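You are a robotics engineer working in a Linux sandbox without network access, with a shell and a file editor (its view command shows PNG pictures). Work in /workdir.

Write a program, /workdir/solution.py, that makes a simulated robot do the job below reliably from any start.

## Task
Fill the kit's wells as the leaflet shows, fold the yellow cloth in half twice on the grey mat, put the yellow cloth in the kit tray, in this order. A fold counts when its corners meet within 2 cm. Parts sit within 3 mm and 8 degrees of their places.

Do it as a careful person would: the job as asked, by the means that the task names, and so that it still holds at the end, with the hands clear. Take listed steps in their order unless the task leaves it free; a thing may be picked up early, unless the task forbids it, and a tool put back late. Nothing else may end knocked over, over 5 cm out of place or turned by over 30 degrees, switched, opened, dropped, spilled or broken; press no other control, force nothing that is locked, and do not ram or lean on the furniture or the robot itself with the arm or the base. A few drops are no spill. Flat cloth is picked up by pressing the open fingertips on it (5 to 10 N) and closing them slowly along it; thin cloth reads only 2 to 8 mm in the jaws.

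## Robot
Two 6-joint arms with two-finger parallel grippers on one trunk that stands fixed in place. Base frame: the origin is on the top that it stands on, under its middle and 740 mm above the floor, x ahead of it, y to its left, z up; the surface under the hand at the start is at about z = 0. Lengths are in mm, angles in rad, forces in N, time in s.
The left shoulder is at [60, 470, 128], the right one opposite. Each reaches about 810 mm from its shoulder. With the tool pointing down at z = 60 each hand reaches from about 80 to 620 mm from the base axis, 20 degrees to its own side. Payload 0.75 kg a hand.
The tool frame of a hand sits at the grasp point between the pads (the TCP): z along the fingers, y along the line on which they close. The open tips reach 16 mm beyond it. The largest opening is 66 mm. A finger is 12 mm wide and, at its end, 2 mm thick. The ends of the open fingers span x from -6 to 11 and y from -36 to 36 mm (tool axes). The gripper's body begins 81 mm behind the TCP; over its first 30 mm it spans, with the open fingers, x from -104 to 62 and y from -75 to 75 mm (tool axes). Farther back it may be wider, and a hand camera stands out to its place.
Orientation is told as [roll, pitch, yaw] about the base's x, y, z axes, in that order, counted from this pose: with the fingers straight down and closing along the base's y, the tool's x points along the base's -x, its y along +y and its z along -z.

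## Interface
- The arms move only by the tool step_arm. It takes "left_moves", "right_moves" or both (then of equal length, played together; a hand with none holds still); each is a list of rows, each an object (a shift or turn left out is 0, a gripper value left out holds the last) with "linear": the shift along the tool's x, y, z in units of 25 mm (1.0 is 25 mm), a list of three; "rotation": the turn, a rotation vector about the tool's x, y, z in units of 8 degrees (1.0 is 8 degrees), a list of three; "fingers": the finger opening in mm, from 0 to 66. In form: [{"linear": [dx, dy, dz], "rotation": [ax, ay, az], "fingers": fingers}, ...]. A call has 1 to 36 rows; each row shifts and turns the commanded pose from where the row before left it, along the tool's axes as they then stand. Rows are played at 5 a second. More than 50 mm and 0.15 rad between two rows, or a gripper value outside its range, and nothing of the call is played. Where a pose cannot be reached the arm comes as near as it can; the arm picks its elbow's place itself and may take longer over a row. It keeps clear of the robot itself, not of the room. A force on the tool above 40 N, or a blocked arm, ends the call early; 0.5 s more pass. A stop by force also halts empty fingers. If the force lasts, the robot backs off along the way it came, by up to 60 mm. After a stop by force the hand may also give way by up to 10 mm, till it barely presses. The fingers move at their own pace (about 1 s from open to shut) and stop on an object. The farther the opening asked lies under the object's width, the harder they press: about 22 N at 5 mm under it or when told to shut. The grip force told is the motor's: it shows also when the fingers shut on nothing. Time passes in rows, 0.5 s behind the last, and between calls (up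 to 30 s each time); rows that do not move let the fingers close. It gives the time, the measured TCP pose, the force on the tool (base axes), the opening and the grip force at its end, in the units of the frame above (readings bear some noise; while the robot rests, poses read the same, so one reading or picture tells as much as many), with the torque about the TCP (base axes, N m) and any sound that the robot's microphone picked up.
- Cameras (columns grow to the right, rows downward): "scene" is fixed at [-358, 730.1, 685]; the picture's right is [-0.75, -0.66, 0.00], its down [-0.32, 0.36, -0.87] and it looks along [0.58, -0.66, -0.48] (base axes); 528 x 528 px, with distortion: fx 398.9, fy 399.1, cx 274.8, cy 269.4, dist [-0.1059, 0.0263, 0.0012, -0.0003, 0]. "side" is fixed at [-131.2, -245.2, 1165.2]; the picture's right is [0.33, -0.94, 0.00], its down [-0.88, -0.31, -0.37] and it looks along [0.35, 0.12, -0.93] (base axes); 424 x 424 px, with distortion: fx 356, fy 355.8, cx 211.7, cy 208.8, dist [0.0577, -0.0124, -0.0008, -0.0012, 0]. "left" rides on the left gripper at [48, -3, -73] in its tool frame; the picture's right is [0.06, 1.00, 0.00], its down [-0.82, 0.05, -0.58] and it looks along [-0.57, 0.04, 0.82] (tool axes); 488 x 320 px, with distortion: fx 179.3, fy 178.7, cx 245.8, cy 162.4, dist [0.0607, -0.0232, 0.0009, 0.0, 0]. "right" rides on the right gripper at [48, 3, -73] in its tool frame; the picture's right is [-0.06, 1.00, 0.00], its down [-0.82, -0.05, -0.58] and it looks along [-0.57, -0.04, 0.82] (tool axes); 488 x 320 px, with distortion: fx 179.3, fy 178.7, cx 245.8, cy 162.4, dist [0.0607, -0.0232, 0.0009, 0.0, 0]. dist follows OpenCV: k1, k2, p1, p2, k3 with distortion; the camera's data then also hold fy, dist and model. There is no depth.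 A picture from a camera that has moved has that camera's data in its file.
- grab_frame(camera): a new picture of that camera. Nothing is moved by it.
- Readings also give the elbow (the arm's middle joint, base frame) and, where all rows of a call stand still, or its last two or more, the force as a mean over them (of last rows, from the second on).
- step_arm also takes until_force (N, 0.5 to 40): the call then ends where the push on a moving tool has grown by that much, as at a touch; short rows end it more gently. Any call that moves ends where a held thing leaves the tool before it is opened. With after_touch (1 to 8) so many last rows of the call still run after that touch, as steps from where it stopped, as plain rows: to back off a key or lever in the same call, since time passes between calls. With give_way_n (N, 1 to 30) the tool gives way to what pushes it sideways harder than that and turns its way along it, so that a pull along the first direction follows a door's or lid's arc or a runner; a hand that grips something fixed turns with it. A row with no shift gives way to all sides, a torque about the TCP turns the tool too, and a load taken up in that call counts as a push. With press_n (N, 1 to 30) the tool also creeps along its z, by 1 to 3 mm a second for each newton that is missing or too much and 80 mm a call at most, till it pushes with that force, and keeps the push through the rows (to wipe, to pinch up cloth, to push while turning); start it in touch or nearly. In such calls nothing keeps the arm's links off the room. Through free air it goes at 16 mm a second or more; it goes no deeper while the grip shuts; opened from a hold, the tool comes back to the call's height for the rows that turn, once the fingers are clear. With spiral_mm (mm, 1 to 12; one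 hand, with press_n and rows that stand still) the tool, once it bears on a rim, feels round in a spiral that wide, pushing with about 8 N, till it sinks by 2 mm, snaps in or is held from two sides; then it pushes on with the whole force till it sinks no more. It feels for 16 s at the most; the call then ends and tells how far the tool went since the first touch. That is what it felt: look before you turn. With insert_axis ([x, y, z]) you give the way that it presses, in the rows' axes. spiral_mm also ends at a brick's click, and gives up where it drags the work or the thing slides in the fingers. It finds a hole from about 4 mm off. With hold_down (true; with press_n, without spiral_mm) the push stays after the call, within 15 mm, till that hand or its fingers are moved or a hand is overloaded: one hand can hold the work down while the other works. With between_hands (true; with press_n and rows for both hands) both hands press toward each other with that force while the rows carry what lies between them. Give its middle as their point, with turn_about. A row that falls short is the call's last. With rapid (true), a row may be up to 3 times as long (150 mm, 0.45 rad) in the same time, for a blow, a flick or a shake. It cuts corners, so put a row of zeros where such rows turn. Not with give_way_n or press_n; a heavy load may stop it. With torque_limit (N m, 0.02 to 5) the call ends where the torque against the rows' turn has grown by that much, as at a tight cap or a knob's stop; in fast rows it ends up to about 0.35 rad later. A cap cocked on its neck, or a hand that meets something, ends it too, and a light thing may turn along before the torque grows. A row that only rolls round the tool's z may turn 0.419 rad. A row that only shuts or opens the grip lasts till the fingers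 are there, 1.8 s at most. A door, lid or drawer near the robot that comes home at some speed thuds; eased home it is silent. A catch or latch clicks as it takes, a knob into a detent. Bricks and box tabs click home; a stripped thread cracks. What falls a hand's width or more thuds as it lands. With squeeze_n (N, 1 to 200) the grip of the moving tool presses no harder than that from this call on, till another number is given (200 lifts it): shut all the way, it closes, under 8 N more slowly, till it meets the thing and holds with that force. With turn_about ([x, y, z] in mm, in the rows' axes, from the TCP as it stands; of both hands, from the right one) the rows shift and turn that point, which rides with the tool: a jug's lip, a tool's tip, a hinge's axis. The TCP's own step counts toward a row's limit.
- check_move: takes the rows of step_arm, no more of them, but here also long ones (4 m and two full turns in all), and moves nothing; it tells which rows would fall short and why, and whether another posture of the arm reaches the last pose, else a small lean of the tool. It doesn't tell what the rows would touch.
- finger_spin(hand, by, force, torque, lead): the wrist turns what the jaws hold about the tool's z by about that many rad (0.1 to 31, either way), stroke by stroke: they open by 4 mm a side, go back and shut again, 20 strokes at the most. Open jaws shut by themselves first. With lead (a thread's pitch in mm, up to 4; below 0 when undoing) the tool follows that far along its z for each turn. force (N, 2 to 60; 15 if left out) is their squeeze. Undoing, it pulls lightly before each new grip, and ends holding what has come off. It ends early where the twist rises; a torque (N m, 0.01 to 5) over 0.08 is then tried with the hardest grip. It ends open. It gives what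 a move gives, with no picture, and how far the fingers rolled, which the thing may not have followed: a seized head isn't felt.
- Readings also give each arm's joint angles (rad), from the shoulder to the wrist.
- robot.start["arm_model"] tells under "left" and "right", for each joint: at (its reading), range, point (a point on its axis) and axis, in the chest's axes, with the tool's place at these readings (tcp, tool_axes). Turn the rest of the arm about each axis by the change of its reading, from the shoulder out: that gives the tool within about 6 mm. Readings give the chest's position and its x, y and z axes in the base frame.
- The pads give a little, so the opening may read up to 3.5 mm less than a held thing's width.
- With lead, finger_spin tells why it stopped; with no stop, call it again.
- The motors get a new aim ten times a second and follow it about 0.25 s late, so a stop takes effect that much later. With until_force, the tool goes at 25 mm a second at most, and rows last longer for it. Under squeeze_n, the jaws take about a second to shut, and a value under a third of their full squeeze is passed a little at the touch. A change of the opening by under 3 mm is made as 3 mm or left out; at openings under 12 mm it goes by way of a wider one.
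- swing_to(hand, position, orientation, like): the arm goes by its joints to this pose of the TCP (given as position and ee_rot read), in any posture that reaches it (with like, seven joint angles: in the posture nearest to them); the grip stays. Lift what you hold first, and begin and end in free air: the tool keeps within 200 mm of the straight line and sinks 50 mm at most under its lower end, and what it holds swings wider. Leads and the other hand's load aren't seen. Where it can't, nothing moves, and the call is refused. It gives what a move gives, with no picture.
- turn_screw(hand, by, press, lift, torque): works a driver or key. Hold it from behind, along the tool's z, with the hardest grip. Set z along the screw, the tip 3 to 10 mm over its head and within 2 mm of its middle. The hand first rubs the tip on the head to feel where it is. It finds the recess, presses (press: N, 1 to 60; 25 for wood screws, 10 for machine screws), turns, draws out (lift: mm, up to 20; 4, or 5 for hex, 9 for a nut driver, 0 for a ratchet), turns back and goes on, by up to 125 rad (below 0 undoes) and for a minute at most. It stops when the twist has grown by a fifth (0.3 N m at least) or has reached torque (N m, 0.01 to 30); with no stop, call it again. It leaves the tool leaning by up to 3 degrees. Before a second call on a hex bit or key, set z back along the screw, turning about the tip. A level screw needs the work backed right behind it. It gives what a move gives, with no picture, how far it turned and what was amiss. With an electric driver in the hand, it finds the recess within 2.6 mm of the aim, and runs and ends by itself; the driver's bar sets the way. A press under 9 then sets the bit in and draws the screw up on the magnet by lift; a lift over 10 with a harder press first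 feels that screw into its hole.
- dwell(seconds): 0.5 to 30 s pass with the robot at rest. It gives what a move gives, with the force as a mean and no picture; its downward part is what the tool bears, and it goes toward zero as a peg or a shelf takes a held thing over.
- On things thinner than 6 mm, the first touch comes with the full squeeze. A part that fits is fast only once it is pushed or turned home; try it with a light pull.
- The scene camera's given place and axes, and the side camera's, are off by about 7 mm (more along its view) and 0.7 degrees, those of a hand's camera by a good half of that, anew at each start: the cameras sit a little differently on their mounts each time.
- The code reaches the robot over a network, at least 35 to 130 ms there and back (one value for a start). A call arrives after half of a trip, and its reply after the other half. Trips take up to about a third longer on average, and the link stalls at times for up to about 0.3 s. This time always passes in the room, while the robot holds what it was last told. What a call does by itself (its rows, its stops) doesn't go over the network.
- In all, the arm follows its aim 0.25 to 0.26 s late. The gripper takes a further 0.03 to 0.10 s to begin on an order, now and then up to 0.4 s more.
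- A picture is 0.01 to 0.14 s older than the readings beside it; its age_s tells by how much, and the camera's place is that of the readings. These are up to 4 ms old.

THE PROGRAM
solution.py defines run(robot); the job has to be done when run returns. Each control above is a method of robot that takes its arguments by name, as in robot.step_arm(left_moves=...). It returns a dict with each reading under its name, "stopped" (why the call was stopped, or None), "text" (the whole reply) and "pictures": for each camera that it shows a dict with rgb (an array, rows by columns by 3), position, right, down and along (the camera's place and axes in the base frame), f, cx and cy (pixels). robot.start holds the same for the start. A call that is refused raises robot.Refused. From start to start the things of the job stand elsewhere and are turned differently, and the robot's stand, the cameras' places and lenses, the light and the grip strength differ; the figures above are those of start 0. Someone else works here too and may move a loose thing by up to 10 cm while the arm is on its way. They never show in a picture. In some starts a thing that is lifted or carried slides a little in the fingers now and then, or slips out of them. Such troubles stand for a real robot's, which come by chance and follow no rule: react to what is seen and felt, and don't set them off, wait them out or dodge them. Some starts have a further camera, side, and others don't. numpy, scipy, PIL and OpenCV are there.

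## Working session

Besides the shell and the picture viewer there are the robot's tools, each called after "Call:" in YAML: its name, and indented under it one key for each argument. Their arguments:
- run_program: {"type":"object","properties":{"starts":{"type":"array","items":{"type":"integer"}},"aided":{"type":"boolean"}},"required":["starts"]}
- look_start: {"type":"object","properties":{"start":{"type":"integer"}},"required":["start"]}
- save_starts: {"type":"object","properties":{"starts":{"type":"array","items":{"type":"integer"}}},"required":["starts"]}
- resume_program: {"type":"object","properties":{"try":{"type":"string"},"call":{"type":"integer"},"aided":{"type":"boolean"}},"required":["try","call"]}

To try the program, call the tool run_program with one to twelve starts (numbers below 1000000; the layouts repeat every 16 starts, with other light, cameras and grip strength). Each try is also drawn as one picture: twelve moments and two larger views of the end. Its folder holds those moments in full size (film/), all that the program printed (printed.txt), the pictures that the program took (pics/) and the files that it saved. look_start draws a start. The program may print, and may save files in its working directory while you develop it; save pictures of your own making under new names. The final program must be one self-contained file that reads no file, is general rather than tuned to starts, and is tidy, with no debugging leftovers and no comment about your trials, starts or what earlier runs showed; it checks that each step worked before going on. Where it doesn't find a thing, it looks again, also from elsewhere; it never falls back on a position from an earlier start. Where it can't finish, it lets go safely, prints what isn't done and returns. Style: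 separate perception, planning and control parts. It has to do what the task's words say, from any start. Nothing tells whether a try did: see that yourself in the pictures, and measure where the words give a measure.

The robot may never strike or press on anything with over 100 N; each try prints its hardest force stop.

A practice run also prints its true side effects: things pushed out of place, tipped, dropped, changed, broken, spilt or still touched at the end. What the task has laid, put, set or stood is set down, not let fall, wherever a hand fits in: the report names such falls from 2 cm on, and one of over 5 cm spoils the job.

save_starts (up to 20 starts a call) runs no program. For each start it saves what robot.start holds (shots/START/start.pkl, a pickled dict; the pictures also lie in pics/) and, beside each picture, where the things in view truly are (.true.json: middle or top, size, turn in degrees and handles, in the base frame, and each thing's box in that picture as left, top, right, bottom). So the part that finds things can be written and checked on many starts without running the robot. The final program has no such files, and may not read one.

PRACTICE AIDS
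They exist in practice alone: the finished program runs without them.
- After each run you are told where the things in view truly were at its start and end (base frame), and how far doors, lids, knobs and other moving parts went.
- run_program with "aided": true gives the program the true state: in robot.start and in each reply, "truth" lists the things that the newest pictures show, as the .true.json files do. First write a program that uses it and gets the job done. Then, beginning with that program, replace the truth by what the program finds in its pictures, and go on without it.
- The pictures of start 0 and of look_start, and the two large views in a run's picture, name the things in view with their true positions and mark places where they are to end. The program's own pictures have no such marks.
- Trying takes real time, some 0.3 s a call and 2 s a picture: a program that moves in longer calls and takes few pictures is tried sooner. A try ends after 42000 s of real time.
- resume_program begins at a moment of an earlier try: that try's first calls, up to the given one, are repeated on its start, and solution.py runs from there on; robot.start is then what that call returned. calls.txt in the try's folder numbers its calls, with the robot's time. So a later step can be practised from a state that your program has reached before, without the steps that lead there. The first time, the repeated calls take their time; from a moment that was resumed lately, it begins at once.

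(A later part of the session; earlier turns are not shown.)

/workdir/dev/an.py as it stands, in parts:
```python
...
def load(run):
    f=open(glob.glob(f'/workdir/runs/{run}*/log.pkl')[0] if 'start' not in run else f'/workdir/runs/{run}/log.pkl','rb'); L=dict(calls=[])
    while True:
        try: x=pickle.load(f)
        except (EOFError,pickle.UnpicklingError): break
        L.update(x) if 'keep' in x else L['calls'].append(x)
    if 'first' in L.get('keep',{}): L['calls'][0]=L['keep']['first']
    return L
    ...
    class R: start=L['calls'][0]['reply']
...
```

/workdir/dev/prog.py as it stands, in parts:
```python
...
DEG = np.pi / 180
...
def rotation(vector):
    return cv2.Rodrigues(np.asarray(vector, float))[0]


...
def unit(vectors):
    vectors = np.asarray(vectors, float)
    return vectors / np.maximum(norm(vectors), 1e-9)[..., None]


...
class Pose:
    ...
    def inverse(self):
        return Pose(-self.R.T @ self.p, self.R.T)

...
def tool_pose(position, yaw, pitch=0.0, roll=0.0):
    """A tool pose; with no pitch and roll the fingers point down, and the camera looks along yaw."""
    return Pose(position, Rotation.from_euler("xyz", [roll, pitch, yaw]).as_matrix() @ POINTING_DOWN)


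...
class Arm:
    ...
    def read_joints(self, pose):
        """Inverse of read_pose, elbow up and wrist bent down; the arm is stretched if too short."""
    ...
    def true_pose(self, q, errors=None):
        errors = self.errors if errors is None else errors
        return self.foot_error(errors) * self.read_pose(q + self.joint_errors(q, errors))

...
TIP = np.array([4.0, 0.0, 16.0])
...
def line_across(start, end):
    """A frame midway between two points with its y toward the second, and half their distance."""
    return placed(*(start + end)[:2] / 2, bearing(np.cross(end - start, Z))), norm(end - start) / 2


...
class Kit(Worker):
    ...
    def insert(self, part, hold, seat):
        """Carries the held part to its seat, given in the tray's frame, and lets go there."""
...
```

Call:
run_program:
  starts: [187,188,189,190,191,192,193,194,195,196,197,198]
  aided: true

```text
start 187: the program ran to its end; ended at 404 s after 265 calls; force stops 0; side effects: none; picture: runs/043_start187/film.png
truly, at the start (base frame, mm): swab tube middle [303.0, -67.0, 42.0], turned -129.0 degrees; air blower middle [231.0, -413.0, 49.0], turned 85.0 degrees; dust brush middle [389.0, -97.0, 35.0], turned -158.0 degrees; spray bottle middle [405.0, -331.0, 51.0], turned 56.0 degrees; putty jar middle [335.0, -170.0, 23.0], turned 34.0 degrees; yellow cloth middle [151.0, 38.0, 21.0], its own corners [[81.0, 98.0, 5.0], [137.0, 35.0, 1.0], [122.0, 3.0, 45.0], [184.0, 134.0, 1.0]], 23% lying open; grey mat top [272.0, -70.0, 0.0], turned -90.0 degrees; kit tray top [93.0, -220.0, 4.0], turned -90.0 degrees; kit tray middle [125.0, -220.0, 15.0], turned -90.0 degrees; leaflet middle [526.0, -70.0, 133.0], turned -90.0 degrees; leaflet middle [436.0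, 860.0, 133.0], turned -90.0 degrees
truly, at the end (base frame, mm): swab tube middle [227.0, -278.0, 46.0], turned -144.0 degrees; air blower middle [231.0, -413.0, 49.0], turned 85.0 degrees; dust brush middle [226.0, -320.0, 39.0], turned -159.0 degrees; spray bottle middle [405.0, -331.0, 51.0], turned 56.0 degrees; putty jar middle [225.0, -174.0, 27.0], turned 50.0 degrees; yellow cloth middle [195.0, 59.0, 4.0], its own corners [[169.0, 151.0, 1.0], [176.0, 155.0, 3.0], [179.0, 157.0, 4.0], [174.0, 157.0, 7.0]], 27% lying open; grey mat top [272.0, -70.0, 0.0], turned -90.0 degrees; kit tray top [93.0, -220.0, 4.0], turned -90.0 degrees; kit tray middle [125.0, -220.0, 15.0], turned -90.0 degrees; leaflet middle [526.0, -70.0, 133.0], turned -90.0 degrees

start 188: the program ran to its end; ended at 502 s after 317 calls; force stops 0; side effects: none; picture: runs/043_start188/film.png
truly, at the start (base frame, mm): swab tube middle [353.0, 23.0, 42.0], turned 160.0 degrees; air blower middle [311.0, -51.0, 49.0], turned -8.0 degrees; dust brush middle [332.0, -145.0, 35.0], turned 135.0 degrees; spray bottle middle [376.0, -217.0, 51.0], turned -71.0 degrees; putty jar middle [376.0, -401.0, 23.0], turned -127.0 degrees; yellow cloth middle [113.0, 116.0, 20.0], its own corners [[45.0, 178.0, 4.0], [105.0, 121.0, 1.0], [67.0, 81.0, 35.0], [168.0, 216.0, 1.0]], 27% lying open; grey mat top [272.0, -70.0, 0.0], turned -90.0 degrees; kit tray top [93.0, -220.0, 4.0], turned -90.0 degrees; leaflet middle [528.0, -71.0, 133.0], turned -91.0 degrees; kit tray middle [125.0, -220.0, 15.0], turned -90.0 degrees
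truly, at the end (base frame, mm): swab tube middle [226.0, -277.0, 46.0], turned 145.0 degrees; air blower middle [227.0, -230.0, 53.0], turned -8.0 degrees; dust brush middle [225.0, -320.0, 39.0], turned 120.0 degrees; spray bottle middle [376.0, -217.0, 51.0], turned -71.0 degrees; putty jar middle [376.0, -401.0, 23.0], turned -127.0 degrees; yellow cloth middle [186.0, 55.0, 3.0], its own corners [[150.0, 143.0, 6.0], [154.0, 144.0, 1.0], [166.0, 154.0, 1.0], [165.0, 155.0, 3.0]], 27% lying open; grey mat top [272.0, -70.0, 0.0], turned -90.0 degrees; kit tray top [93.0, -220.0, 4.0], turned -90.0 degrees; kit tray middle [125.0, -220.0, 15.0], turned -90.0 degrees; leaflet middle [528.0, -71.0, 133.0], turned -91.0 degrees

start 189: the program ran to its end; ended at 470 s after 298 calls; force stops 0; side effects: none; picture: runs/043_start189/film.png
truly, at the start (base frame, mm): swab tube middle [338.0, 3.0, 42.0], turned 64.0 degrees; air blower middle [360.0, -377.0, 49.0], turned -96.0 degrees; dust brush middle [259.0, -16.0, 35.0], turned 178.0 degrees; spray bottle middle [315.0, -234.0, 51.0], turned -35.0 degrees; putty jar middle [324.0, -312.0, 23.0], turned 71.0 degrees; yellow cloth middle [169.0, 60.0, 20.0], its own corners [[102.0, 128.0, 1.0], [162.0, 65.0, 1.0], [119.0, 28.0, 29.0], [228.0, 160.0, 1.0]], 26% lying open; grey mat top [272.0, -70.0, 0.0], turned -90.0 degrees; kit tray top [93.0, -220.0, 4.0], turned -90.0 degrees; leaflet middle [507.0, -87.0, 133.0], turned -94.0 degrees; kit tray middle [125.0, -220.0, 15.0], turned -90.0 degrees
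truly, at the end (base frame, mm): swab tube middle [225.0, -278.0, 46.0], turned 50.0 degrees; air blower middle [360.0, -377.0, 49.0], turned -96.0 degrees; dust brush middle [225.0, -319.0, 39.0], turned 149.0 degrees; spray bottle middle [315.0, -234.0, 51.0], turned -35.0 degrees; putty jar middle [324.0, -312.0, 23.0], turned 71.0 degrees; yellow cloth middle [181.0, 59.0, 3.0], its own corners [[158.0, 153.0, 7.0], [152.0, 150.0, 1.0], [160.0, 156.0, 2.0], [161.0, 158.0, 4.0]], 27% lying open; grey mat top [272.0, -70.0, 0.0], turned -90.0 degrees; kit tray top [93.0, -220.0, 4.0], turned -90.0 degrees; kit tray middle [125.0, -220.0, 15.0], turned -90.0 degrees; leaflet middle [507.0, -87.0, 133.0], turned -94.0 degrees

start 190: the program ran to its end; ended at 381 s after 239 calls; force stops 0; side effects: none; picture: runs/043_start190/film.png
truly, at the start (base frame, mm): swab tube middle [343.0, -132.0, 42.0], turned 14.0 degrees; air blower middle [367.0, -382.0, 49.0], turned 29.0 degrees; dust brush middle [375.0, -299.0, 35.0], turned 90.0 degrees; spray bottle middle [348.0, -453.0, 51.0], turned 174.0 degrees; putty jar middle [326.0, -239.0, 23.0], turned -9.0 degrees; yellow cloth middle [129.0, 65.0, 21.0], its own corners [[45.0, 128.0, 8.0], [110.0, 61.0, 1.0], [87.0, 5.0, 12.0], [231.0, 154.0, 1.0]], 30% lying open; grey mat top [272.0, -70.0, 0.0], turned -90.0 degrees; kit tray top [93.0, -220.0, 4.0], turned -90.0 degrees; scrap tray middle [237.0, 685.0, 12.0], turned -90.0 degrees; kit tray middle [125.0, -220.0, 15.0], turned -90.0 degrees; leaflet middle [436.0, 860.0, 133.0], turned -90.0 degrees
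truly, at the end (base frame, mm): swab tube middle [225.0, -278.0, 46.0], turned 13.0 degrees; air blower middle [367.0, -382.0, 49.0], turned 29.0 degrees; dust brush middle [375.0, -299.0, 35.0], turned 90.0 degrees; spray bottle middle [348.0, -453.0, 51.0], turned 174.0 degrees; putty jar middle [326.0, -239.0, 23.0], turned -9.0 degrees; yellow cloth middle [192.0, 71.0, 4.0], its own corners [[164.0, 156.0, 1.0], [173.0, 166.0, 7.0], [167.0, 170.0, 10.0], [148.0, 161.0, 7.0]], 28% lying open; grey mat top [272.0, -70.0, 0.0], turned -90.0 degrees; kit tray top [93.0, -220.0, 4.0], turned -90.0 degrees; kit tray middle [125.0, -220.0, 15.0], turned -90.0 degrees; leaflet middle [519.0, -31.0, 133.0], turned -90.0 degrees

start 191: the program ran to its end; ended at 448 s after 302 calls; force stops 0; side effects: none; picture: runs/043_start191/film.png
truly, at the start (base frame, mm): swab tube middle [346.0, -3.0, 42.0], turned 165.0 degrees; air blower middle [340.0, -234.0, 49.0], turned 127.0 degrees; dust brush middle [308.0, -105.0, 35.0], turned -108.0 degrees; spray bottle middle [312.0, -342.0, 51.0], turned -37.0 degrees; putty jar middle [285.0, -454.0, 23.0], turned 85.0 degrees; yellow cloth middle [165.0, 88.0, 22.0], its own corners [[72.0, 122.0, 11.0], [151.0, 91.0, 1.0], [164.0, 44.0, 38.0], [205.0, 194.0, 1.0]], 26% lying open; grey mat top [272.0, -70.0, 0.0], turned -90.0 degrees; kit tray top [93.0, -220.0, 4.0], turned -90.0 degrees; leaflet middle [532.0, -119.0, 133.0], turned -90.0 degrees; kit tray middle [125.0, -220.0, 15.0], turned -90.0 degrees
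truly, at the end (base frame, mm): swab tube middle [225.0, -277.0, 46.0], turned 146.0 degrees; air blower middle [340.0, -234.0, 49.0], turned 127.0 degrees; dust brush middle [225.0, -320.0, 39.0], turned -123.0 degrees; spray bottle middle [312.0, -342.0, 51.0], turned -37.0 degrees; putty jar middle [285.0, -454.0, 23.0], turned 85.0 degrees; yellow cloth middle [187.0, 197.0, 2.0], its own corners [[43.0, 55.0, 2.0], [317.0, 77.0, 17.0], [337.0, 340.0, 1.0], [45.0, 349.0, 1.0]], 98% lying open; grey mat top [272.0, -70.0, 0.0], turned -90.0 degrees; kit tray top [93.0, -220.0, 4.0], turned -90.0 degrees; kit tray middle [125.0, -220.0, 15.0], turned -90.0 degrees; leaflet middle [532.0, -119.0, 133.0], turned -90.0 degrees

start 192: the program ran to its end; ended at 459 s after 282 calls; force stops 0; side effects: none; picture: runs/043_start192/film.png
truly, at the start (base frame, mm): swab tube middle [387.0, -113.0, 42.0], turned -172.0 degrees; air blower middle [360.0, -43.0, 49.0], turned 151.0 degrees; dust brush middle [282.0, -16.0, 35.0], turned 162.0 degrees; spray bottle middle [383.0, -176.0, 51.0], turned 110.0 degrees; putty jar middle [234.0, -447.0, 23.0], turned 171.0 degrees; yellow cloth middle [123.0, 81.0, 19.0], its own corners [[64.0, 159.0, 2.0], [108.0, 85.0, 1.0], [104.0, -70.0, 18.0], [218.0, 158.0, 1.0]], 34% lying open; grey mat top [272.0, -70.0, 0.0], turned -90.0 degrees; kit tray top [93.0, -220.0, 4.0], turned -90.0 degrees; leaflet middle [526.0, -70.0, 133.0], turned -90.0 degrees; kit tray middle [125.0, -220.0, 15.0], turned -90.0 degrees
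truly, at the end (base frame, mm): swab tube middle [227.0, -278.0, 46.0], turned -157.0 degrees; air blower middle [225.0, -230.0, 53.0], turned 152.0 degrees; dust brush middle [226.0, -320.0, 39.0], turned 132.0 degrees; spray bottle middle [227.0, -121.0, 55.0], turned 126.0 degrees; putty jar middle [234.0, -447.0, 23.0], turned 171.0 degrees; yellow cloth middle [202.0, 69.0, 3.0], its own corners [[179.0, 159.0, 1.0], [184.0, 167.0, 4.0], [180.0, 171.0, 6.0], [168.0, 161.0, 5.0]], 28% lying open; grey mat top [272.0, -70.0, 0.0], turned -90.0 degrees; kit tray top [93.0, -220.0, 4.0], turned -90.0 degrees; kit tray middle [125.0, -220.0, 15.0], turned -90.0 degrees; leaflet middle [526.0, -70.0, 133.0], turned -90.0 degrees

start 193: the program ran to its end; ended at 423 s after 250 calls; force stops 0; side effects: none; picture: runs/043_start193/film.png
truly, at the start (base frame, mm): swab tube middle [222.0, -388.0, 42.0], turned 154.0 degrees; air blower middle [341.0, -320.0, 49.0], turned 7.0 degrees; dust brush middle [396.0, -107.0, 35.0], turned -61.0 degrees; spray bottle middle [252.0, -461.0, 51.0], turned 87.0 degrees; putty jar middle [422.0, -440.0, 23.0], turned -50.0 degrees; yellow cloth middle [159.0, 97.0, 20.0], its own corners [[88.0, 152.0, 15.0], [149.0, 95.0, 1.0], [111.0, 55.0, 19.0], [198.0, 194.0, 2.0]], 26% lying open; grey mat top [272.0, -70.0, 0.0], turned -90.0 degrees; kit tray top [93.0, -220.0, 4.0], turned -90.0 degrees; scrap tray middle [237.0, 685.0, 12.0], turned -90.0 degrees; kit tray middle [125.0, -220.0, 15.0], turned -90.0 degrees; leaflet middle [436.0, 860.0, 133.0], turned -90.0 degrees; new charging board middle [107.0, 700.0, 15.0], turned -90.0 degrees; parts board middle [107.0, 700.0, 7.0], turned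 -90.0 degrees
truly, at the end (base frame, mm): swab tube middle [222.0, -388.0, 42.0], turned 154.0 degrees; air blower middle [341.0, -320.0, 49.0], turned 7.0 degrees; dust brush middle [226.0, -319.0, 39.0], turned -61.0 degrees; spray bottle middle [252.0, -461.0, 51.0], turned 87.0 degrees; putty jar middle [422.0, -440.0, 23.0], turned -50.0 degrees; yellow cloth middle [175.0, 66.0, 4.0], its own corners [[135.0, 154.0, 1.0], [146.0, 161.0, 5.0], [147.0, 165.0, 7.0], [133.0, 150.0, 10.0]], 28% lying open; grey mat top [272.0, -70.0, 0.0], turned -90.0 degrees; kit tray top [93.0, -220.0, 4.0], turned -90.0 degrees; kit tray middle [125.0, -220.0, 15.0], turned -90.0 degrees; leaflet middle [526.0, -70.0, 133.0], turned -90.0 degrees

start 194: the program ran to its end; ended at 445 s after 280 calls; force stops 0; side effects: none; picture: runs/043_start194/film.png
truly, at the start (base frame, mm): swab tube middle [318.0, -190.0, 42.0], turned 9.0 degrees; air blower middle [322.0, -406.0, 49.0], turned 173.0 degrees; dust brush middle [314.0, -60.0, 35.0], turned -148.0 degrees; spray bottle middle [508.0, -360.0, 51.0], turned 13.0 degrees; putty jar middle [343.0, -321.0, 23.0], turned -48.0 degrees; yellow cloth middle [225.0, 87.0, 22.0], its own corners [[141.0, 137.0, 5.0], [207.0, 84.0, 1.0], [187.0, 32.0, 9.0], [271.0, 189.0, 1.0]], 26% lying open; grey mat top [272.0, -70.0, 0.0], turned -90.0 degrees; kit tray top [93.0, -220.0, 4.0], turned -90.0 degrees; scrap tray middle [237.0, 685.0, 12.0], turned -90.0 degrees; kit tray middle [125.0, -220.0, 15.0], turned -90.0 degrees; leaflet middle [436.0, 860.0, 133.0], turned -90.0 degrees; new charging board middle [107.0, 700.0, 15.0], turned -90.0 degrees; parts board middle [107.0, 700.0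, 7.0], turned -90.0 degrees
truly, at the end (base frame, mm): swab tube middle [318.0, -190.0, 42.0], turned 9.0 degrees; air blower middle [322.0, -406.0, 49.0], turned 173.0 degrees; dust brush middle [227.0, -318.0, 39.0], turned -164.0 degrees; spray bottle middle [508.0, -360.0, 51.0], turned 13.0 degrees; putty jar middle [343.0, -321.0, 23.0], turned -48.0 degrees; yellow cloth middle [220.0, 73.0, 5.0], its own corners [[166.0, 163.0, 3.0], [185.0, 167.0, 1.0], [300.0, 158.0, 1.0], [281.0, 166.0, 1.0]], 34% lying open; grey mat top [272.0, -70.0, 0.0], turned -90.0 degrees; kit tray top [93.0, -220.0, 4.0], turned -90.0 degrees; kit tray middle [125.0, -220.0, 15.0], turned -90.0 degrees; leaflet middle [494.0, 34.0, 133.0], turned -93.0 degrees

start 195: the program ran to its end; ended at 397 s after 252 calls; force stops 0; side effects: none; picture: runs/043_start195/film.png
truly, at the start (base frame, mm): swab tube middle [306.0, 11.0, 42.0], turned -102.0 degrees; air blower middle [336.0, -263.0, 49.0], turned 91.0 degrees; dust brush middle [398.0, -360.0, 35.0], turned -177.0 degrees; spray bottle middle [311.0, -344.0, 51.0], turned -143.0 degrees; putty jar middle [416.0, -433.0, 23.0], turned -75.0 degrees; yellow cloth middle [233.0, 100.0, 22.0], its own corners [[152.0, 150.0, 5.0], [220.0, 94.0, 1.0], [197.0, 60.0, 22.0], [280.0, 206.0, 1.0]], 24% lying open; grey mat top [272.0, -70.0, 0.0], turned -90.0 degrees; kit tray top [93.0, -220.0, 4.0], turned -90.0 degrees; kit tray middle [125.0, -220.0, 15.0], turned -90.0 degrees; scrap tray middle [237.0, 685.0, 12.0], turned -90.0 degrees; leaflet middle [527.0, -95.0, 133.0], turned -91.0 degrees; leaflet middle [436.0, 860.0, 133.0], turned -90.0 degrees; new charging board middle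 [107.0, 700.0, 15.0], turned -90.0 degrees; parts board middle [107.0, 700.0, 7.0], turned -90.0 degrees
truly, at the end (base frame, mm): swab tube middle [225.0, -278.0, 46.0], turned -117.0 degrees; air blower middle [336.0, -263.0, 49.0], turned 91.0 degrees; dust brush middle [398.0, -360.0, 35.0], turned -177.0 degrees; spray bottle middle [311.0, -344.0, 51.0], turned -143.0 degrees; putty jar middle [416.0, -433.0, 23.0], turned -75.0 degrees; yellow cloth middle [203.0, 72.0, 4.0], its own corners [[169.0, 166.0, 1.0], [178.0, 168.0, 7.0], [181.0, 168.0, 8.0], [171.0, 164.0, 6.0]], 27% lying open; grey mat top [272.0, -70.0, 0.0], turned -90.0 degrees; kit tray top [93.0, -220.0, 4.0], turned -90.0 degrees; kit tray middle [125.0, -220.0, 15.0], turned -90.0 degrees; leaflet middle [527.0, -95.0, 133.0], turned -91.0 degrees

start 196: the program ran to its end; ended at 358 s after 231 calls; force stops 0; side effects: none; picture: runs/043_start196/film.png
truly, at the start (base frame, mm): swab tube middle [264.0, -8.0, 42.0], turned 162.0 degrees; air blower middle [323.0, -110.0, 49.0], turned -92.0 degrees; dust brush middle [325.0, -4.0, 35.0], turned -9.0 degrees; spray bottle middle [334.0, -185.0, 51.0], turned 121.0 degrees; putty jar middle [325.0, -302.0, 23.0], turned 23.0 degrees; yellow cloth middle [151.0, 102.0, 20.0], its own corners [[68.0, 150.0, 6.0], [132.0, 86.0, 1.0], [170.0, -30.0, 27.0], [228.0, 200.0, 1.0]], 31% lying open; grey mat top [272.0, -70.0, 0.0], turned -90.0 degrees; kit tray top [93.0, -220.0, 4.0], turned -90.0 degrees; leaflet middle [500.0, -136.0, 133.0], turned -92.0 degrees; kit tray middle [125.0, -220.0, 15.0], turned -90.0 degrees
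truly, at the end (base frame, mm): swab tube middle [226.0, -278.0, 46.0], turned 147.0 degrees; air blower middle [226.0, -230.0, 53.0], turned -92.0 degrees; dust brush middle [225.0, -319.0, 39.0], turned -39.0 degrees; spray bottle middle [334.0, -185.0, 51.0], turned 121.0 degrees; putty jar middle [325.0, -302.0, 23.0], turned 23.0 degrees; yellow cloth middle [212.0, 78.0, 6.0], its own corners [[147.0, 164.0, 2.0], [156.0, 168.0, 1.0], [250.0, 161.0, 1.0], [278.0, 172.0, 5.0]], 33% lying open; grey mat top [272.0, -70.0, 0.0], turned -90.0 degrees; kit tray top [93.0, -220.0, 4.0], turned -90.0 degrees; kit tray middle [125.0, -220.0, 15.0], turned -90.0 degrees; leaflet middle [500.0, -136.0, 133.0], turned -92.0 degrees

start 197: the program ran to its end; ended at 482 s after 298 calls; force stops 0; side effects: none; picture: runs/043_start197/film.png
truly, at the start (base frame, mm): swab tube middle [354.0, -346.0, 42.0], turned 5.0 degrees; air blower middle [310.0, -440.0, 49.0], turned -113.0 degrees; dust brush middle [347.0, -68.0, 35.0], turned -154.0 degrees; spray bottle middle [374.0, -245.0, 51.0], turned -150.0 degrees; putty jar middle [298.0, -242.0, 23.0], turned -179.0 degrees; yellow cloth middle [220.0, 62.0, 23.0], its own corners [[167.0, 145.0, 7.0], [204.0, 58.0, 1.0], [152.0, 38.0, 1.0], [315.0, 104.0, 1.0]], 23% lying open; grey mat top [272.0, -70.0, 0.0], turned -90.0 degrees; kit tray top [93.0, -220.0, 4.0], turned -90.0 degrees; scrap tray middle [237.0, 685.0, 12.0], turned -90.0 degrees; kit tray middle [125.0, -220.0, 15.0], turned -90.0 degrees; leaflet middle [436.0, 860.0, 133.0], turned -90.0 degrees; leaflet middle [524.0, -128.0, 133.0], turned -93.0 degrees
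truly, at the end (base frame, mm): swab tube middle [354.0, -346.0, 42.0], turned 5.0 degrees; air blower middle [310.0, -440.0, 49.0], turned -113.0 degrees; dust brush middle [226.0, -320.0, 39.0], turned -169.0 degrees; spray bottle middle [374.0, -245.0, 51.0], turned -150.0 degrees; putty jar middle [298.0, -242.0, 23.0], turned -179.0 degrees; yellow cloth middle [184.0, 55.0, 4.0], its own corners [[157.0, 149.0, 6.0], [152.0, 142.0, 1.0], [165.0, 153.0, 1.0], [161.0, 154.0, 5.0]], 27% lying open; grey mat top [272.0, -70.0, 0.0], turned -90.0 degrees; kit tray top [93.0, -220.0, 4.0], turned -90.0 degrees; kit tray middle [125.0, -220.0, 15.0], turned -90.0 degrees; leaflet middle [524.0, -128.0, 133.0], turned -93.0 degrees

start 198: the program ran to its end; ended at 422 s after 267 calls; force stops 0; side effects: none; picture: runs/043_start198/film.png
truly, at the start (base frame, mm): swab tube middle [247.0, -26.0, 42.0], turned 55.0 degrees; air blower middle [333.0, -232.0, 49.0], turned -8.0 degrees; dust brush middle [361.0, -5.0, 35.0], turned 151.0 degrees; spray bottle middle [268.0, -422.0, 51.0], turned -173.0 degrees; putty jar middle [376.0, -393.0, 23.0], turned -88.0 degrees; yellow cloth middle [208.0, 52.0, 21.0], its own corners [[151.0, 126.0, 6.0], [201.0, 50.0, 1.0], [159.0, 36.0, 39.0], [279.0, 141.0, 1.0]], 26% lying open; grey mat top [272.0, -70.0, 0.0], turned -90.0 degrees; kit tray top [93.0, -220.0, 4.0], turned -90.0 degrees; scrap tray middle [237.0, 685.0, 12.0], turned -90.0 degrees; kit tray middle [125.0, -220.0, 15.0], turned -90.0 degrees; leaflet middle [436.0, 860.0, 133.0], turned -90.0 degrees; new charging board middle [107.0, 700.0, 15.0], turned -90.0 degrees; parts board middle [107.0, 700.0, 7.0], turned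 -90.0 degrees
truly, at the end (base frame, mm): swab tube middle [226.0, -277.0, 46.0], turned 41.0 degrees; air blower middle [333.0, -232.0, 49.0], turned -8.0 degrees; dust brush middle [225.0, -320.0, 39.0], turned 120.0 degrees; spray bottle middle [268.0, -422.0, 51.0], turned -173.0 degrees; putty jar middle [376.0, -393.0, 23.0], turned -88.0 degrees; yellow cloth middle [185.0, 66.0, 4.0], its own corners [[148.0, 150.0, 1.0], [160.0, 162.0, 3.0], [159.0, 164.0, 5.0], [153.0, 157.0, 7.0]], 27% lying open; grey mat top [272.0, -70.0, 0.0], turned -90.0 degrees; kit tray top [93.0, -220.0, 4.0], turned -90.0 degrees; kit tray middle [125.0, -220.0, 15.0], turned -90.0 degrees; leaflet middle [526.0, -70.0, 133.0], turned -90.0 degrees
```

```bash
cd /workdir; for s in $(seq 187 198); do echo "== $s"; grep -E "VARIANT|STACK|HINDERED|STOP|Trace|no drag|second fold pinch|RESULT first" runs/043_start$s/log.txt | sed -E 's/^\[[0-9]+ //; s/\| seen.*//' | cut -c1-200; done
```

```text
== 187
0s] VARIANT {'right': 21, 'left': 12} (0, 9, 0, 0)
288s] RESULT first fold pairs [6, 9, 294, 296, 298, 300] C [[-124, -152, 9], [-125, -148, 1], [-129, 148, 1], [-135, 146, 2]] 15.0 
318s] second fold pinch [[112, -79, 10], [113, -80, 1], [-121, -73, 1], [-120, -75, 3]] [[-1, -57, 11], [0, 57, 19]] [3.4, 1.8] 35.0
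326s] STACK tilted 11.2 [[6, -4, -2], [-2, -6, 1], [1, -11, 3]] [-148, -67, 3] 35.0
328s] STACK landed 9.5 [[7, -4, -3], [-2, -1, 1], [1, -6, 3]] [-115, -78, 4] 35.0
345s] STACK left 12.3 [[7, -3, -3], [-3, 1, 1], [-1, -2, 3]] [-107, -78, 4] 20.0
355s] STACK drag 40 left 11.2 [[7, -2, -3], [-3, 1, 0], [0, -1, 3]] [-73, -72, 4] 19.0
366s] STACK drag -125 left 11.6 [[7, -4, -3], [-3, 1, 0], [-1, -3, 3]] [-192, -81, 4] 18.0
377s] STACK drag 125 left 10.7 [[7, -3, -3], [-2, 1, 0], [0, -3, 3]] [-74, -66, 4] 18.0
388s] STACK drag -125 left 12.4 [[8, -4, -3], [-3, 2, 0], [0, -3, 3]] [-196, -76, 4] 18.0
399s] STACK drag 125 left 12.0 [[7, -3, -2], [-3, 1, 1], [0, -3, 4]] [-75, -61, 3] 19.0
== 188
0s] VARIANT {'right': 8, 'left': 18} (0, 9, 0, 0)
216s] STOP stopped in row 4 (left hand): the held thing left the tool; the commanded pose is now the measured one
371s] RESULT first fold pairs [5, 7, 294, 294, 299, 299] C [[-132, 146, 3], [-131, -148, 9], [-131, -148, 4], [-128, 151, 1]] 12.0 
412s] second fold pinch [[-103, -92, 3], [107, -93, 6], [113, -93, 4], [-118, -88, 1]] [[0, -61, 12], [2, 61, 19]] [4.0, 3.5] 42.0
420s] STACK tilted 20.7 [[15, -6, 0], [0, -3, 2], [18, -9, 5]] [-152, -79, 1] 37.0
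422s] STACK landed 19.9 [[14, -4, 0], [-1, -2, 1], [18, -8, 5]] [-119, -83, 1] 44.0
440s] STACK left 18.8 [[15, -3, 0], [-1, -2, 2], [17, -7, 4]] [-111, -89, 1] 27.0
450s] STACK drag 40 left 18.7 [[14, -4, 0], [0, -1, 2], [17, -6, 5]] [-74, -79, 1] 27.0
462s] STACK drag -125 left 18.7 [[14, -4, 0], [0, -1, 2], [17, -6, 5]] [-192, -99, 1] 27.0
473s] STACK drag 125 left 18.7 [[14, -4, 0], [0, -1, 2], [17, -6, 5]] [-74, -73, 1] 27.0
484s] STACK drag -125 left 20.0 [[16, -4, 0], [0, -1, 2], [19, -6, 5]] [-193, -91, 1] 27.0
496s] STACK drag 125 left 20.0 [[15, -3, 0], [0, -1, 2], [19, -6, 5]] [-73, -67, 1] 27.0
== 189
0s] VARIANT {'right': 21, 'left': 12} (0, 9, 0, 0)
336s] RESULT first fold pairs [3, 6, 294, 296, 298, 301] C [[-132, 144, 3], [-122, -152, 6], [-122, -149, 4], [-128, 148, 1]] 11.0 
383s] second fold pinch [[-114, -79, 3], [115, -84, 6], [115, -84, 4], [-120, -77, 1]] [[-1, -60, 11], [1, 58, 18]] [4.4, 4.8] 38.0
391s] STACK tilted 11.7 [[8, -2, -1], [-3, -1, 2], [7, -4, 5]] [-147, -81, 2] 35.0
393s] STACK landed 12.4 [[10, -3, -1], [-2, -2, 2], [5, -1, 5]] [-113, -90, 2] 38.0
411s] STACK left 13.8 [[10, -3, -1], [-4, 0, 2], [2, 0, 4]] [-98, -95, 2] 16.0
421s] STACK drag 40 left 12.4 [[10, -3, -1], [-2, 0, 2], [3, 1, 5]] [-63, -86, 2] 15.0
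432s] STACK drag -125 left 13.2 [[10, -3, -1], [-3, 0, 2], [3, 1, 5]] [-187, -103, 2] 15.0
443s] STACK drag 125 left 13.2 [[9, -3, -1], [-4, 0, 2], [2, 0, 5]] [-66, -78, 2] 14.0
454s] STACK drag -125 left 13.2 [[9, -3, -1], [-4, 0, 2], [1, 0, 5]] [-187, -97, 2] 15.0
465s] STACK drag 125 left 12.4 [[10, -3, -1], [-2, 0, 2], [4, 0, 5]] [-68, -74, 2] 14.0
== 190
0s] VARIANT {'right': 8, 'left': 18} (0, 9, 0, 0)
262s] RESULT first fold pairs [8, 15, 290, 293, 297, 300] C [[-115, -154, 14], [-114, -147, 1], [-124, 146, 1], [-132, 143, 1]] 14.0 
296s] second fold pinch [[114, -91, 12], [110, -89, 1], [-113, -92, 1], [-107, -95, 2]] [[0, -60, 12], [1, 61, 18]] [4.4, 2.4] 38.0
303s] STACK tilted 41.5 [[30, 7, -19], [11, -16, 2], [-1, -9, 4]] [-143, -78, 20] 37.0
305s] STACK landed 20.2 [[14, 0, -5], [14, -15, 2], [0, -7, 3]] [-114, -87, 6] 41.0
322s] STACK left 25.5 [[16, -1, -5], [19, -17, 0], [1, -8, 3]] [-110, -92, 6] 25.0
333s] STACK drag 40 left 25.3 [[14, -2, -6], [18, -17, 0], [0, -7, 3]] [-76, -80, 7] 25.0
344s] STACK drag -125 left 26.3 [[14, -2, -6], [19, -18, 0], [1, -8, 3]] [-197, -99, 7] 25.0
354s] STACK drag 125 left 25.7 [[15, -1, -6], [20, -16, 0], [2, -7, 3]] [-77, -79, 7] 25.0
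365s] STACK drag -125 left 25.3 [[15, -1, -6], [18, -17, 0], [1, -7, 3]] [-198, -96, 7] 25.0
376s] STACK drag 125 left 25.5 [[13, -1, -6], [19, -17, 0], [0, -7, 3]] [-78, -74, 7] 25.0
== 191
0s] VARIANT {'right': 21, 'left': 12} (0, 9, 0, 0)
== 192
0s] VARIANT {'right': 8, 'left': 18} (0, 9, 0, 0)
293s] STOP stopped in row 5 (left hand): the held thing left the tool; the commanded pose is now the measured one
324s] RESULT first fold pairs [9, 11, 290, 296, 296, 302] C [[-124, -152, 10], [-124, -147, 1], [-128, 149, 1], [-134, 143, 1]] 13.0 
368s] second fold pinch [[118, -87, 10], [112, -88, 1], [-116, -87, 1], [-110, -89, 2]] [[2, -59, 14], [1, 62, 25]] [4.8, 3.4] 39.0
376s] STACK tilted 17.2 [[9, 0, -3], [12, -12, 2], [-2, -5, 1]] [-156, -74, 4] 30.0
378s] STACK landed 16.6 [[9, 0, -2], [12, -11, 3], [-2, -5, 2]] [-128, -76, 3] 31.0
396s] STACK left 16.4 [[9, 0, -3], [12, -11, 2], [-1, -5, 2]] [-128, -76, 4] 20.0
407s] STACK drag 40 left 16.6 [[9, 0, -3], [13, -10, 2], [-1, -5, 2]] [-91, -69, 4] 20.0
419s] STACK drag -125 left 16.4 [[9, 0, -3], [12, -11, 2], [-2, -5, 2]] [-211, -73, 4] 19.0
430s] STACK drag 125 left 16.4 [[9, 0, -3], [12, -11, 2], [-1, -6, 2]] [-93, -62, 4] 20.0
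442s] STACK drag -125 left 17.4 [[9, 0, -3], [13, -11, 2], [-1, -5, 2]] [-212, -63, 4] 19.0
454s] STACK drag 125 left 17.1 [[9, 1, -3], [15, -9, 1], [-1, -6, 2]] [-85, -69, 4] 21.0
== 193
0s] VARIANT {'right': 21, 'left': 12} (0, 9, 0, 0)
292s] RESULT first fold pairs [7, 8, 290, 295, 296, 300] C [[-112, -160, 2], [-107, -155, 1], [-126, 140, 3], [-131, 134, 7]] 13.0 
333s] second fold pinch [[118, -83, 3], [116, -83, 1], [-115, -85, 5], [-94, -87, 4]] [[2, -55, 14], [3, 58, 15]] [3.9, 5.1] 41.0
341s] STACK tilted 22.9 [[10, -6, -4], [-5, -2, 2], [18, -7, 5]] [-148, -86, 5] 37.0
343s] STACK landed 23.0 [[11, -5, -3], [-4, -3, 2], [18, -6, 6]] [-116, -91, 4] 40.0
361s] STACK left 21.5 [[12, -6, -3], [-3, -2, 2], [18, -7, 5]] [-105, -93, 4] 28.0
372s] STACK drag 40 left 22.1 [[12, -6, -3], [-4, -2, 2], [18, -5, 5]] [-67, -87, 4] 28.0
383s] STACK drag -125 left 20.9 [[12, -6, -3], [-4, -2, 2], [16, -5, 6]] [-189, -103, 4] 27.0
394s] STACK drag 125 left 20.0 [[11, -5, -4], [-4, -2, 2], [16, -4, 5]] [-63, -89, 5] 28.0
406s] STACK drag -125 left 20.0 [[13, -5, -4], [-3, -2, 2], [16, -5, 5]] [-185, -104, 5] 27.0
417s] STACK drag 125 left 20.7 [[12, -4, -4], [-4, -2, 2], [17, -4, 5]] [-59, -90, 5] 27.0
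== 194
0s] VARIANT {'right': 8, 'left': 18} (0, 9, 0, 0)
284s] STOP stopped in row 5 (left hand): the held thing left the tool; the commanded pose is now the measured one
312s] RESULT first fold pairs [3, 5, 294, 296, 298, 299] C [[-134, 147, 3], [-130, -149, 6], [-129, -153, 4], [-132, 146, 1]] 13.0 
354s] second fold pinch [[-104, -97, 3], [119, -86, 5], [127, -85, 5], [-106, -99, 1]] [[-1, -64, 11], [1, 58, 20]] [8.7, 4.2] 35.0
362s] STACK tilted 118.1 [[27, -80, 0], [-24, -3, 0], [44, -100, 0]] [-172, 9, 1] 37.0
364s] STACK landed 123.2 [[42, -86, 0], [-15, -6, 7], [59, -105, 0]] [-162, 15, 1] 35.0
382s] STACK left 119.3 [[42, -86, 0], [-15, -7, 9], [58, -102, 0]] [-162, 15, 1] 32.0
393s] STACK drag 40 left 133.0 [[65, -95, 0], [6, -19, 0], [79, -107, 2]] [-149, 22, 1] 30.0
405s] STACK drag -125 left 140.1 [[62, -99, 0], [4, -21, 0], [81, -115, 0]] [-266, 40, 1] 27.0
416s] STACK drag 125 left 133.1 [[64, -96, 0], [6, -19, 0], [77, -108, 2]] [-149, 30, 1] 27.0
428s] STACK drag -125 left 141.2 [[60, -100, 0], [4, -20, 0], [79, -117, 0]] [-265, 49, 1] 25.0
440s] STACK drag 125 left 134.1 [[62, -97, 0], [5, -20, 0], [77, -110, 2]] [-150, 36, 1] 26.0
== 195
0s] VARIANT {'right': 21, 'left': 12} (0, 9, 0, 0)
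273s] RESULT first fold pairs [5, 8, 295, 298, 298, 301] C [[-129, -147, 5], [-127, -145, 1], [-125, 153, 2], [-132, 150, 1]] 15.0 
310s] second fold pinch [[116, -82, 4], [115, -81, 1], [-120, -77, 3], [-116, -82, 2]] [[-1, -58, 10], [2, 56, 16]] [4.8, 2.3] 33.0
318s] STACK tilted 15.4 [[8, -7, -6], [7, -4, 0], [-2, 2, 2]] [-150, -82, 7] 31.0
320s] STACK landed 15.3 [[7, -7, -6], [4, 0, 2], [-2, 2, 2]] [-118, -87, 7] 32.0
337s] STACK left 14.6 [[7, -6, -6], [7, -2, 0], [-2, 2, 2]] [-112, -92, 7] 21.0
348s] STACK drag 40 left 14.5 [[6, -6, -6], [7, -2, 1], [-2, 2, 2]] [-78, -80, 7] 24.0
358s] STACK drag -125 left 15.4 [[6, -6, -6], [6, -3, 0], [-3, 3, 2]] [-197, -99, 7] 21.0
369s] STACK drag 125 left 14.6 [[7, -6, -6], [8, -2, 0], [-2, 2, 2]] [-80, -74, 7] 23.0
380s] STACK drag -125 left 14.0 [[6, -6, -6], [7, -4, -1], [-3, 2, 1]] [-200, -93, 7] 20.0
392s] STACK drag 125 left 14.0 [[7, -6, -6], [7, -3, -1], [-2, 2, 1]] [-81, -69, 7] 22.0
== 196
0s] VARIANT {'right': 8, 'left': 18} (0, 9, 0, 0)
229s] RESULT first fold pairs [5, 9, 294, 295, 298, 298] C [[-136, 144, 3], [-121, -150, 14], [-125, -149, 6], [-133, 148, 1]] 14.0 
270s] second fold pinch [[-109, -94, 3], [117, -84, 14], [118, -89, 7], [-123, -88, 1]] [[-1, -64, 13], [1, 62, 20]] [8.5, 4.5] 33.0
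278s] STACK tilted 125.5 [[-21, -89, -3], [-73, 15, -3], [-11, -94, -1]] [-127, 16, 4] 36.0
280s] STACK landed 131.4 [[-1, -81, -2], [-54, 26, 0], [12, -88, 0]] [-126, 11, 3] 31.0
297s] STACK left 132.5 [[-1, -82, -2], [-54, 26, -1], [11, -89, 0]] [-126, 11, 3] 30.0
308s] STACK drag 40 left 133.5 [[38, -87, 0], [-24, 17, 8], [51, -94, 2]] [-130, 10, 1] 33.0
319s] STACK drag -125 left 133.6 [[39, -87, 0], [-22, 21, 0], [49, -92, 2]] [-246, 26, 1] 32.0
330s] STACK drag 125 left 132.1 [[43, -83, 0], [-25, 17, 3], [53, -89, 2]] [-127, 4, 1] 34.0
342s] STACK drag -125 left 132.2 [[43, -83, 0], [-23, 20, 0], [52, -89, 1]] [-244, 20, 1] 32.0
353s] STACK drag 125 left 131.3 [[53, -78, 0], [-26, 15, 4], [61, -83, 1]] [-125, -8, 1] 34.0
== 197
0s] VARIANT {'right': 21, 'left': 12} (0, 9, 0, 0)
350s] RESULT first fold pairs [2, 5, 294, 295, 298, 299] C [[-133, 148, 3], [-131, -147, 7], [-132, -150, 3], [-132, 147, 1]] 11.0 
394s] second fold pinch [[-117, -75, 3], [111, -81, 7], [117, -84, 3], [-119, -76, 1]] [[0, -60, 11], [0, 58, 21]] [4.6, 4.2] 39.0
402s] STACK tilted 15.8 [[15, -5, 0], [1, -4, 4], [11, -8, 5]] [-154, -77, 1] 35.0
404s] STACK landed 15.0 [[14, -4, 0], [1, -4, 3], [7, -6, 5]] [-120, -80, 1] 40.0
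422s] STACK left 15.6 [[15, -3, 0], [0, -4, 4], [6, -4, 5]] [-105, -88, 1] 19.0
433s] STACK drag 40 left 15.6 [[15, -3, 0], [1, -3, 4], [7, -4, 5]] [-69, -82, 1] 19.0
444s] STACK drag -125 left 15.6 [[15, -3, 0], [1, -3, 4], [7, -4, 5]] [-185, -98, 1] 17.0
455s] STACK drag 125 left 16.3 [[16, -3, 0], [2, -3, 4], [8, -4, 5]] [-67, -77, 1] 19.0
466s] STACK drag -125 left 15.6 [[15, -3, 0], [2, -4, 4], [7, -4, 5]] [-185, -92, 1] 18.0
477s] STACK drag 125 left 17.0 [[17, -4, 0], [2, -4, 4], [8, -4, 5]] [-65, -70, 1] 20.0
== 198
0s] VARIANT {'right': 8, 'left': 18} (0, 9, 0, 0)
295s] RESULT first fold pairs [5, 8, 294, 295, 297, 298] C [[-104, -159, 3], [-100, -157, 1], [-127, 139, 2], [-134, 135, 2]] 16.0 
335s] second fold pinch [[111, -88, 3], [114, -89, 1], [-120, -88, 3], [-114, -89, 4]] [[-2, -61, 11], [-1, 61, 23]] [4.8, 3.7] 39.0
343s] STACK tilted 18.9 [[16, -6, -2], [10, -6, 4], [-2, -3, 2]] [-151, -75, 3] 35.0
345s] STACK landed 18.4 [[16, -4, -3], [8, -2, 3], [-2, -1, 2]] [-118, -81, 4] 41.0
363s] STACK left 18.1 [[16, -4, -2], [7, -3, 4], [-2, -3, 2]] [-110, -87, 3] 22.0
373s] STACK drag 40 left 18.1 [[16, -4, -2], [7, -3, 4], [-2, -3, 2]] [-74, -80, 3] 23.0
384s] STACK drag -125 left 18.1 [[16, -4, -2], [7, -3, 4], [-2, -3, 2]] [-193, -92, 3] 22.0
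395s] STACK drag 125 left 18.2 [[17, -2, -2], [8, -2, 4], [-1, -2, 2]] [-66, -87, 3] 22.0
406s] STACK drag -125 left 18.2 [[17, -2, -2], [8, -2, 4], [-1, -2, 2]] [-186, -101, 3] 21.0
416s] STACK drag 125 left 18.2 [[17, -2, -2], [8, -2, 4], [-1, -2, 2]] [-65, -85, 3] 22.0
```

```bash
cd /workdir; cat > dev/f2arch.py <<'E'
import sys,re,os; sys.path.insert(0,'/workdir/dev')
from an import *
# f2arch.py RUNPREFIX...: how the ends of both layers move as the left hand shuts on the arch
rows=[]
for d in sorted(sum((glob.glob(f'/workdir/runs/{r}_start*') for r in sys.argv[1:]),[])):
    run=os.path.basename(d); cache=d+'/arch.pkl'
    if os.path.exists(cache): rows+=pickle.load(open(cache,'rb')); continue
    L=load(run); K=L.get('keep'); own=[]
    if not K: continue
    off=K['off']; arms=K['arms']; cs=L['calls']
    def tip(c,n):
        r=c['reply']; ro,pi,ya=r[n+'_ee_rot']; return arms[n].true_pose(arms[n].read_joints(tool_pose(r[n+'_position'],ya,pi,ro)))
    cor=lambda i: off(np.array(cs[i]['truth']['yellow cloth']['own_corners']))
    for tag,a,_ in K['snaps']:
        if tag!='second fold pinch': continue
        mv=[i for i in range(a-14,a) if 'left_position' in cs[i]['reply'] and cs[i]['name']!='grab_frame']
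        i1=mv[-1]; i0=max(i for i in mv if cs[i]['reply']['left_finger_gap']>55); ir=max(i for i in mv if cs[i]['reply']['right_finger_gap']>35)
        b=min([l[1] for l in K['looks'] if l[1]>a],default=None)
        if b is None: continue
        pl,pr=tip(cs[i1],'left'),tip(cs[i1],'right'); f=line_across(pl(TIP),pr(TIP))[0].inverse()
        Cf=f(cor(ir)); lead=np.argsort(-Cf[:,0])[:2]; trail=np.argsort(-Cf[:,0])[2:]
        # T is the layer that lies lowest in the packet's leading half
        Ce=cor(b); tb=lead[np.argmin(Ce[lead,2]+1e-3*-Cf[lead,2])]; bb=lead[lead!=tb][0]
        adj=lambda i:[j for j in trail if (j-i)%2==1][0]; o=[tb,bb,adj(bb),adj(tb)]
        Q=[f(cor(i))[o] for i in (ir,i0,i1)]; way=unit((np.array(cs[b]['truth']['yellow cloth']['centre'])-cs[b]['truth']['yellow cloth']['own_corners'][bb])*[1,1,0]); way=rotation(45*DEG*Z)@way
        E=(Ce[o]-Ce[bb])@way
        own.append(dict(run=run[:3]+'/'+run[9:],Q=Q,zl=tip(cs[i0],'left')(TIP)[2],zl1=pl(TIP)[2],zr=tip(cs[i0],'right')(TIP)[2],yl=f(pl(TIP))[1],top0=cs[i0]['truth']['yellow cloth']['top_z'],top1=cs[i1]['truth']['yellow cloth']['top_z'],
            gl=cs[i1]['reply']['left_finger_gap'],gr=cs[i1]['reply']['right_finger_gap'],E=E,mx=pdist(Ce).max(),pitch=np.degrees(np.arcsin((f.R@pl.R[:,2])[1])),roll=np.degrees(np.arcsin((f.R@pl.R[:,2])[0]))))
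    pickle.dump(own,open(cache,'wb')); rows+=own
if __name__=='__main__':
    print('run      in0T in0B | shutT(l,t) shutB(l,t) | mid | inset zl zr top0 top1 gl gr pitch | Tb Bt Tt  max')
    for r in sorted(rows,key=lambda r:r['mx']):
        Q=r['Q']; D=[(q[0,0]-q[3,0],q[1,0]-q[2,0]) for q in Q]; s=Q[2][:,0]-Q[1][:,0]
        print(r['run'],*[f'{x:4.0f}' for x in (D[0][0]-D[1][0],D[0][1]-D[1][1])],'|',*[f'{x:3.0f}' for x in (-s[0],s[3],-s[1],s[2])],'|',f'{Q[1][:,0].mean():3.0f}','|',*[f'{x:3.0f}' for x in (r['yl']-Q[1][:,1].mean(),r['zl'],r['zr'],r['top0'],r['top1'])],f"{r['gl']:4.1f} {r['gr']:3.1f} {r['pitch']:3.0f}",'|',*[f'{x:3.0f}' for x in (*r['E'][[0,2,3]],r['mx'])])
E
python3 dev/f2arch.py 039 040 041 042 043
```

```text
Traceback (most recent call last):
  File "/workdir/dev/f2arch.py", line 17, in <module>
    i1=mv[-1]; i0=max(i for i in mv if cs[i]['reply']['left_finger_gap']>55); ir=max(i for i in mv if cs[i]['reply']['right_finger_gap']>35)
                                                                                 ~~~^^^^^^^^^^^^^^^^^^^^^^^^^^^^^^^^^^^^^^^^^^^^^^^^^^^^^^^^
ValueError: max() iterable argument is empty
```

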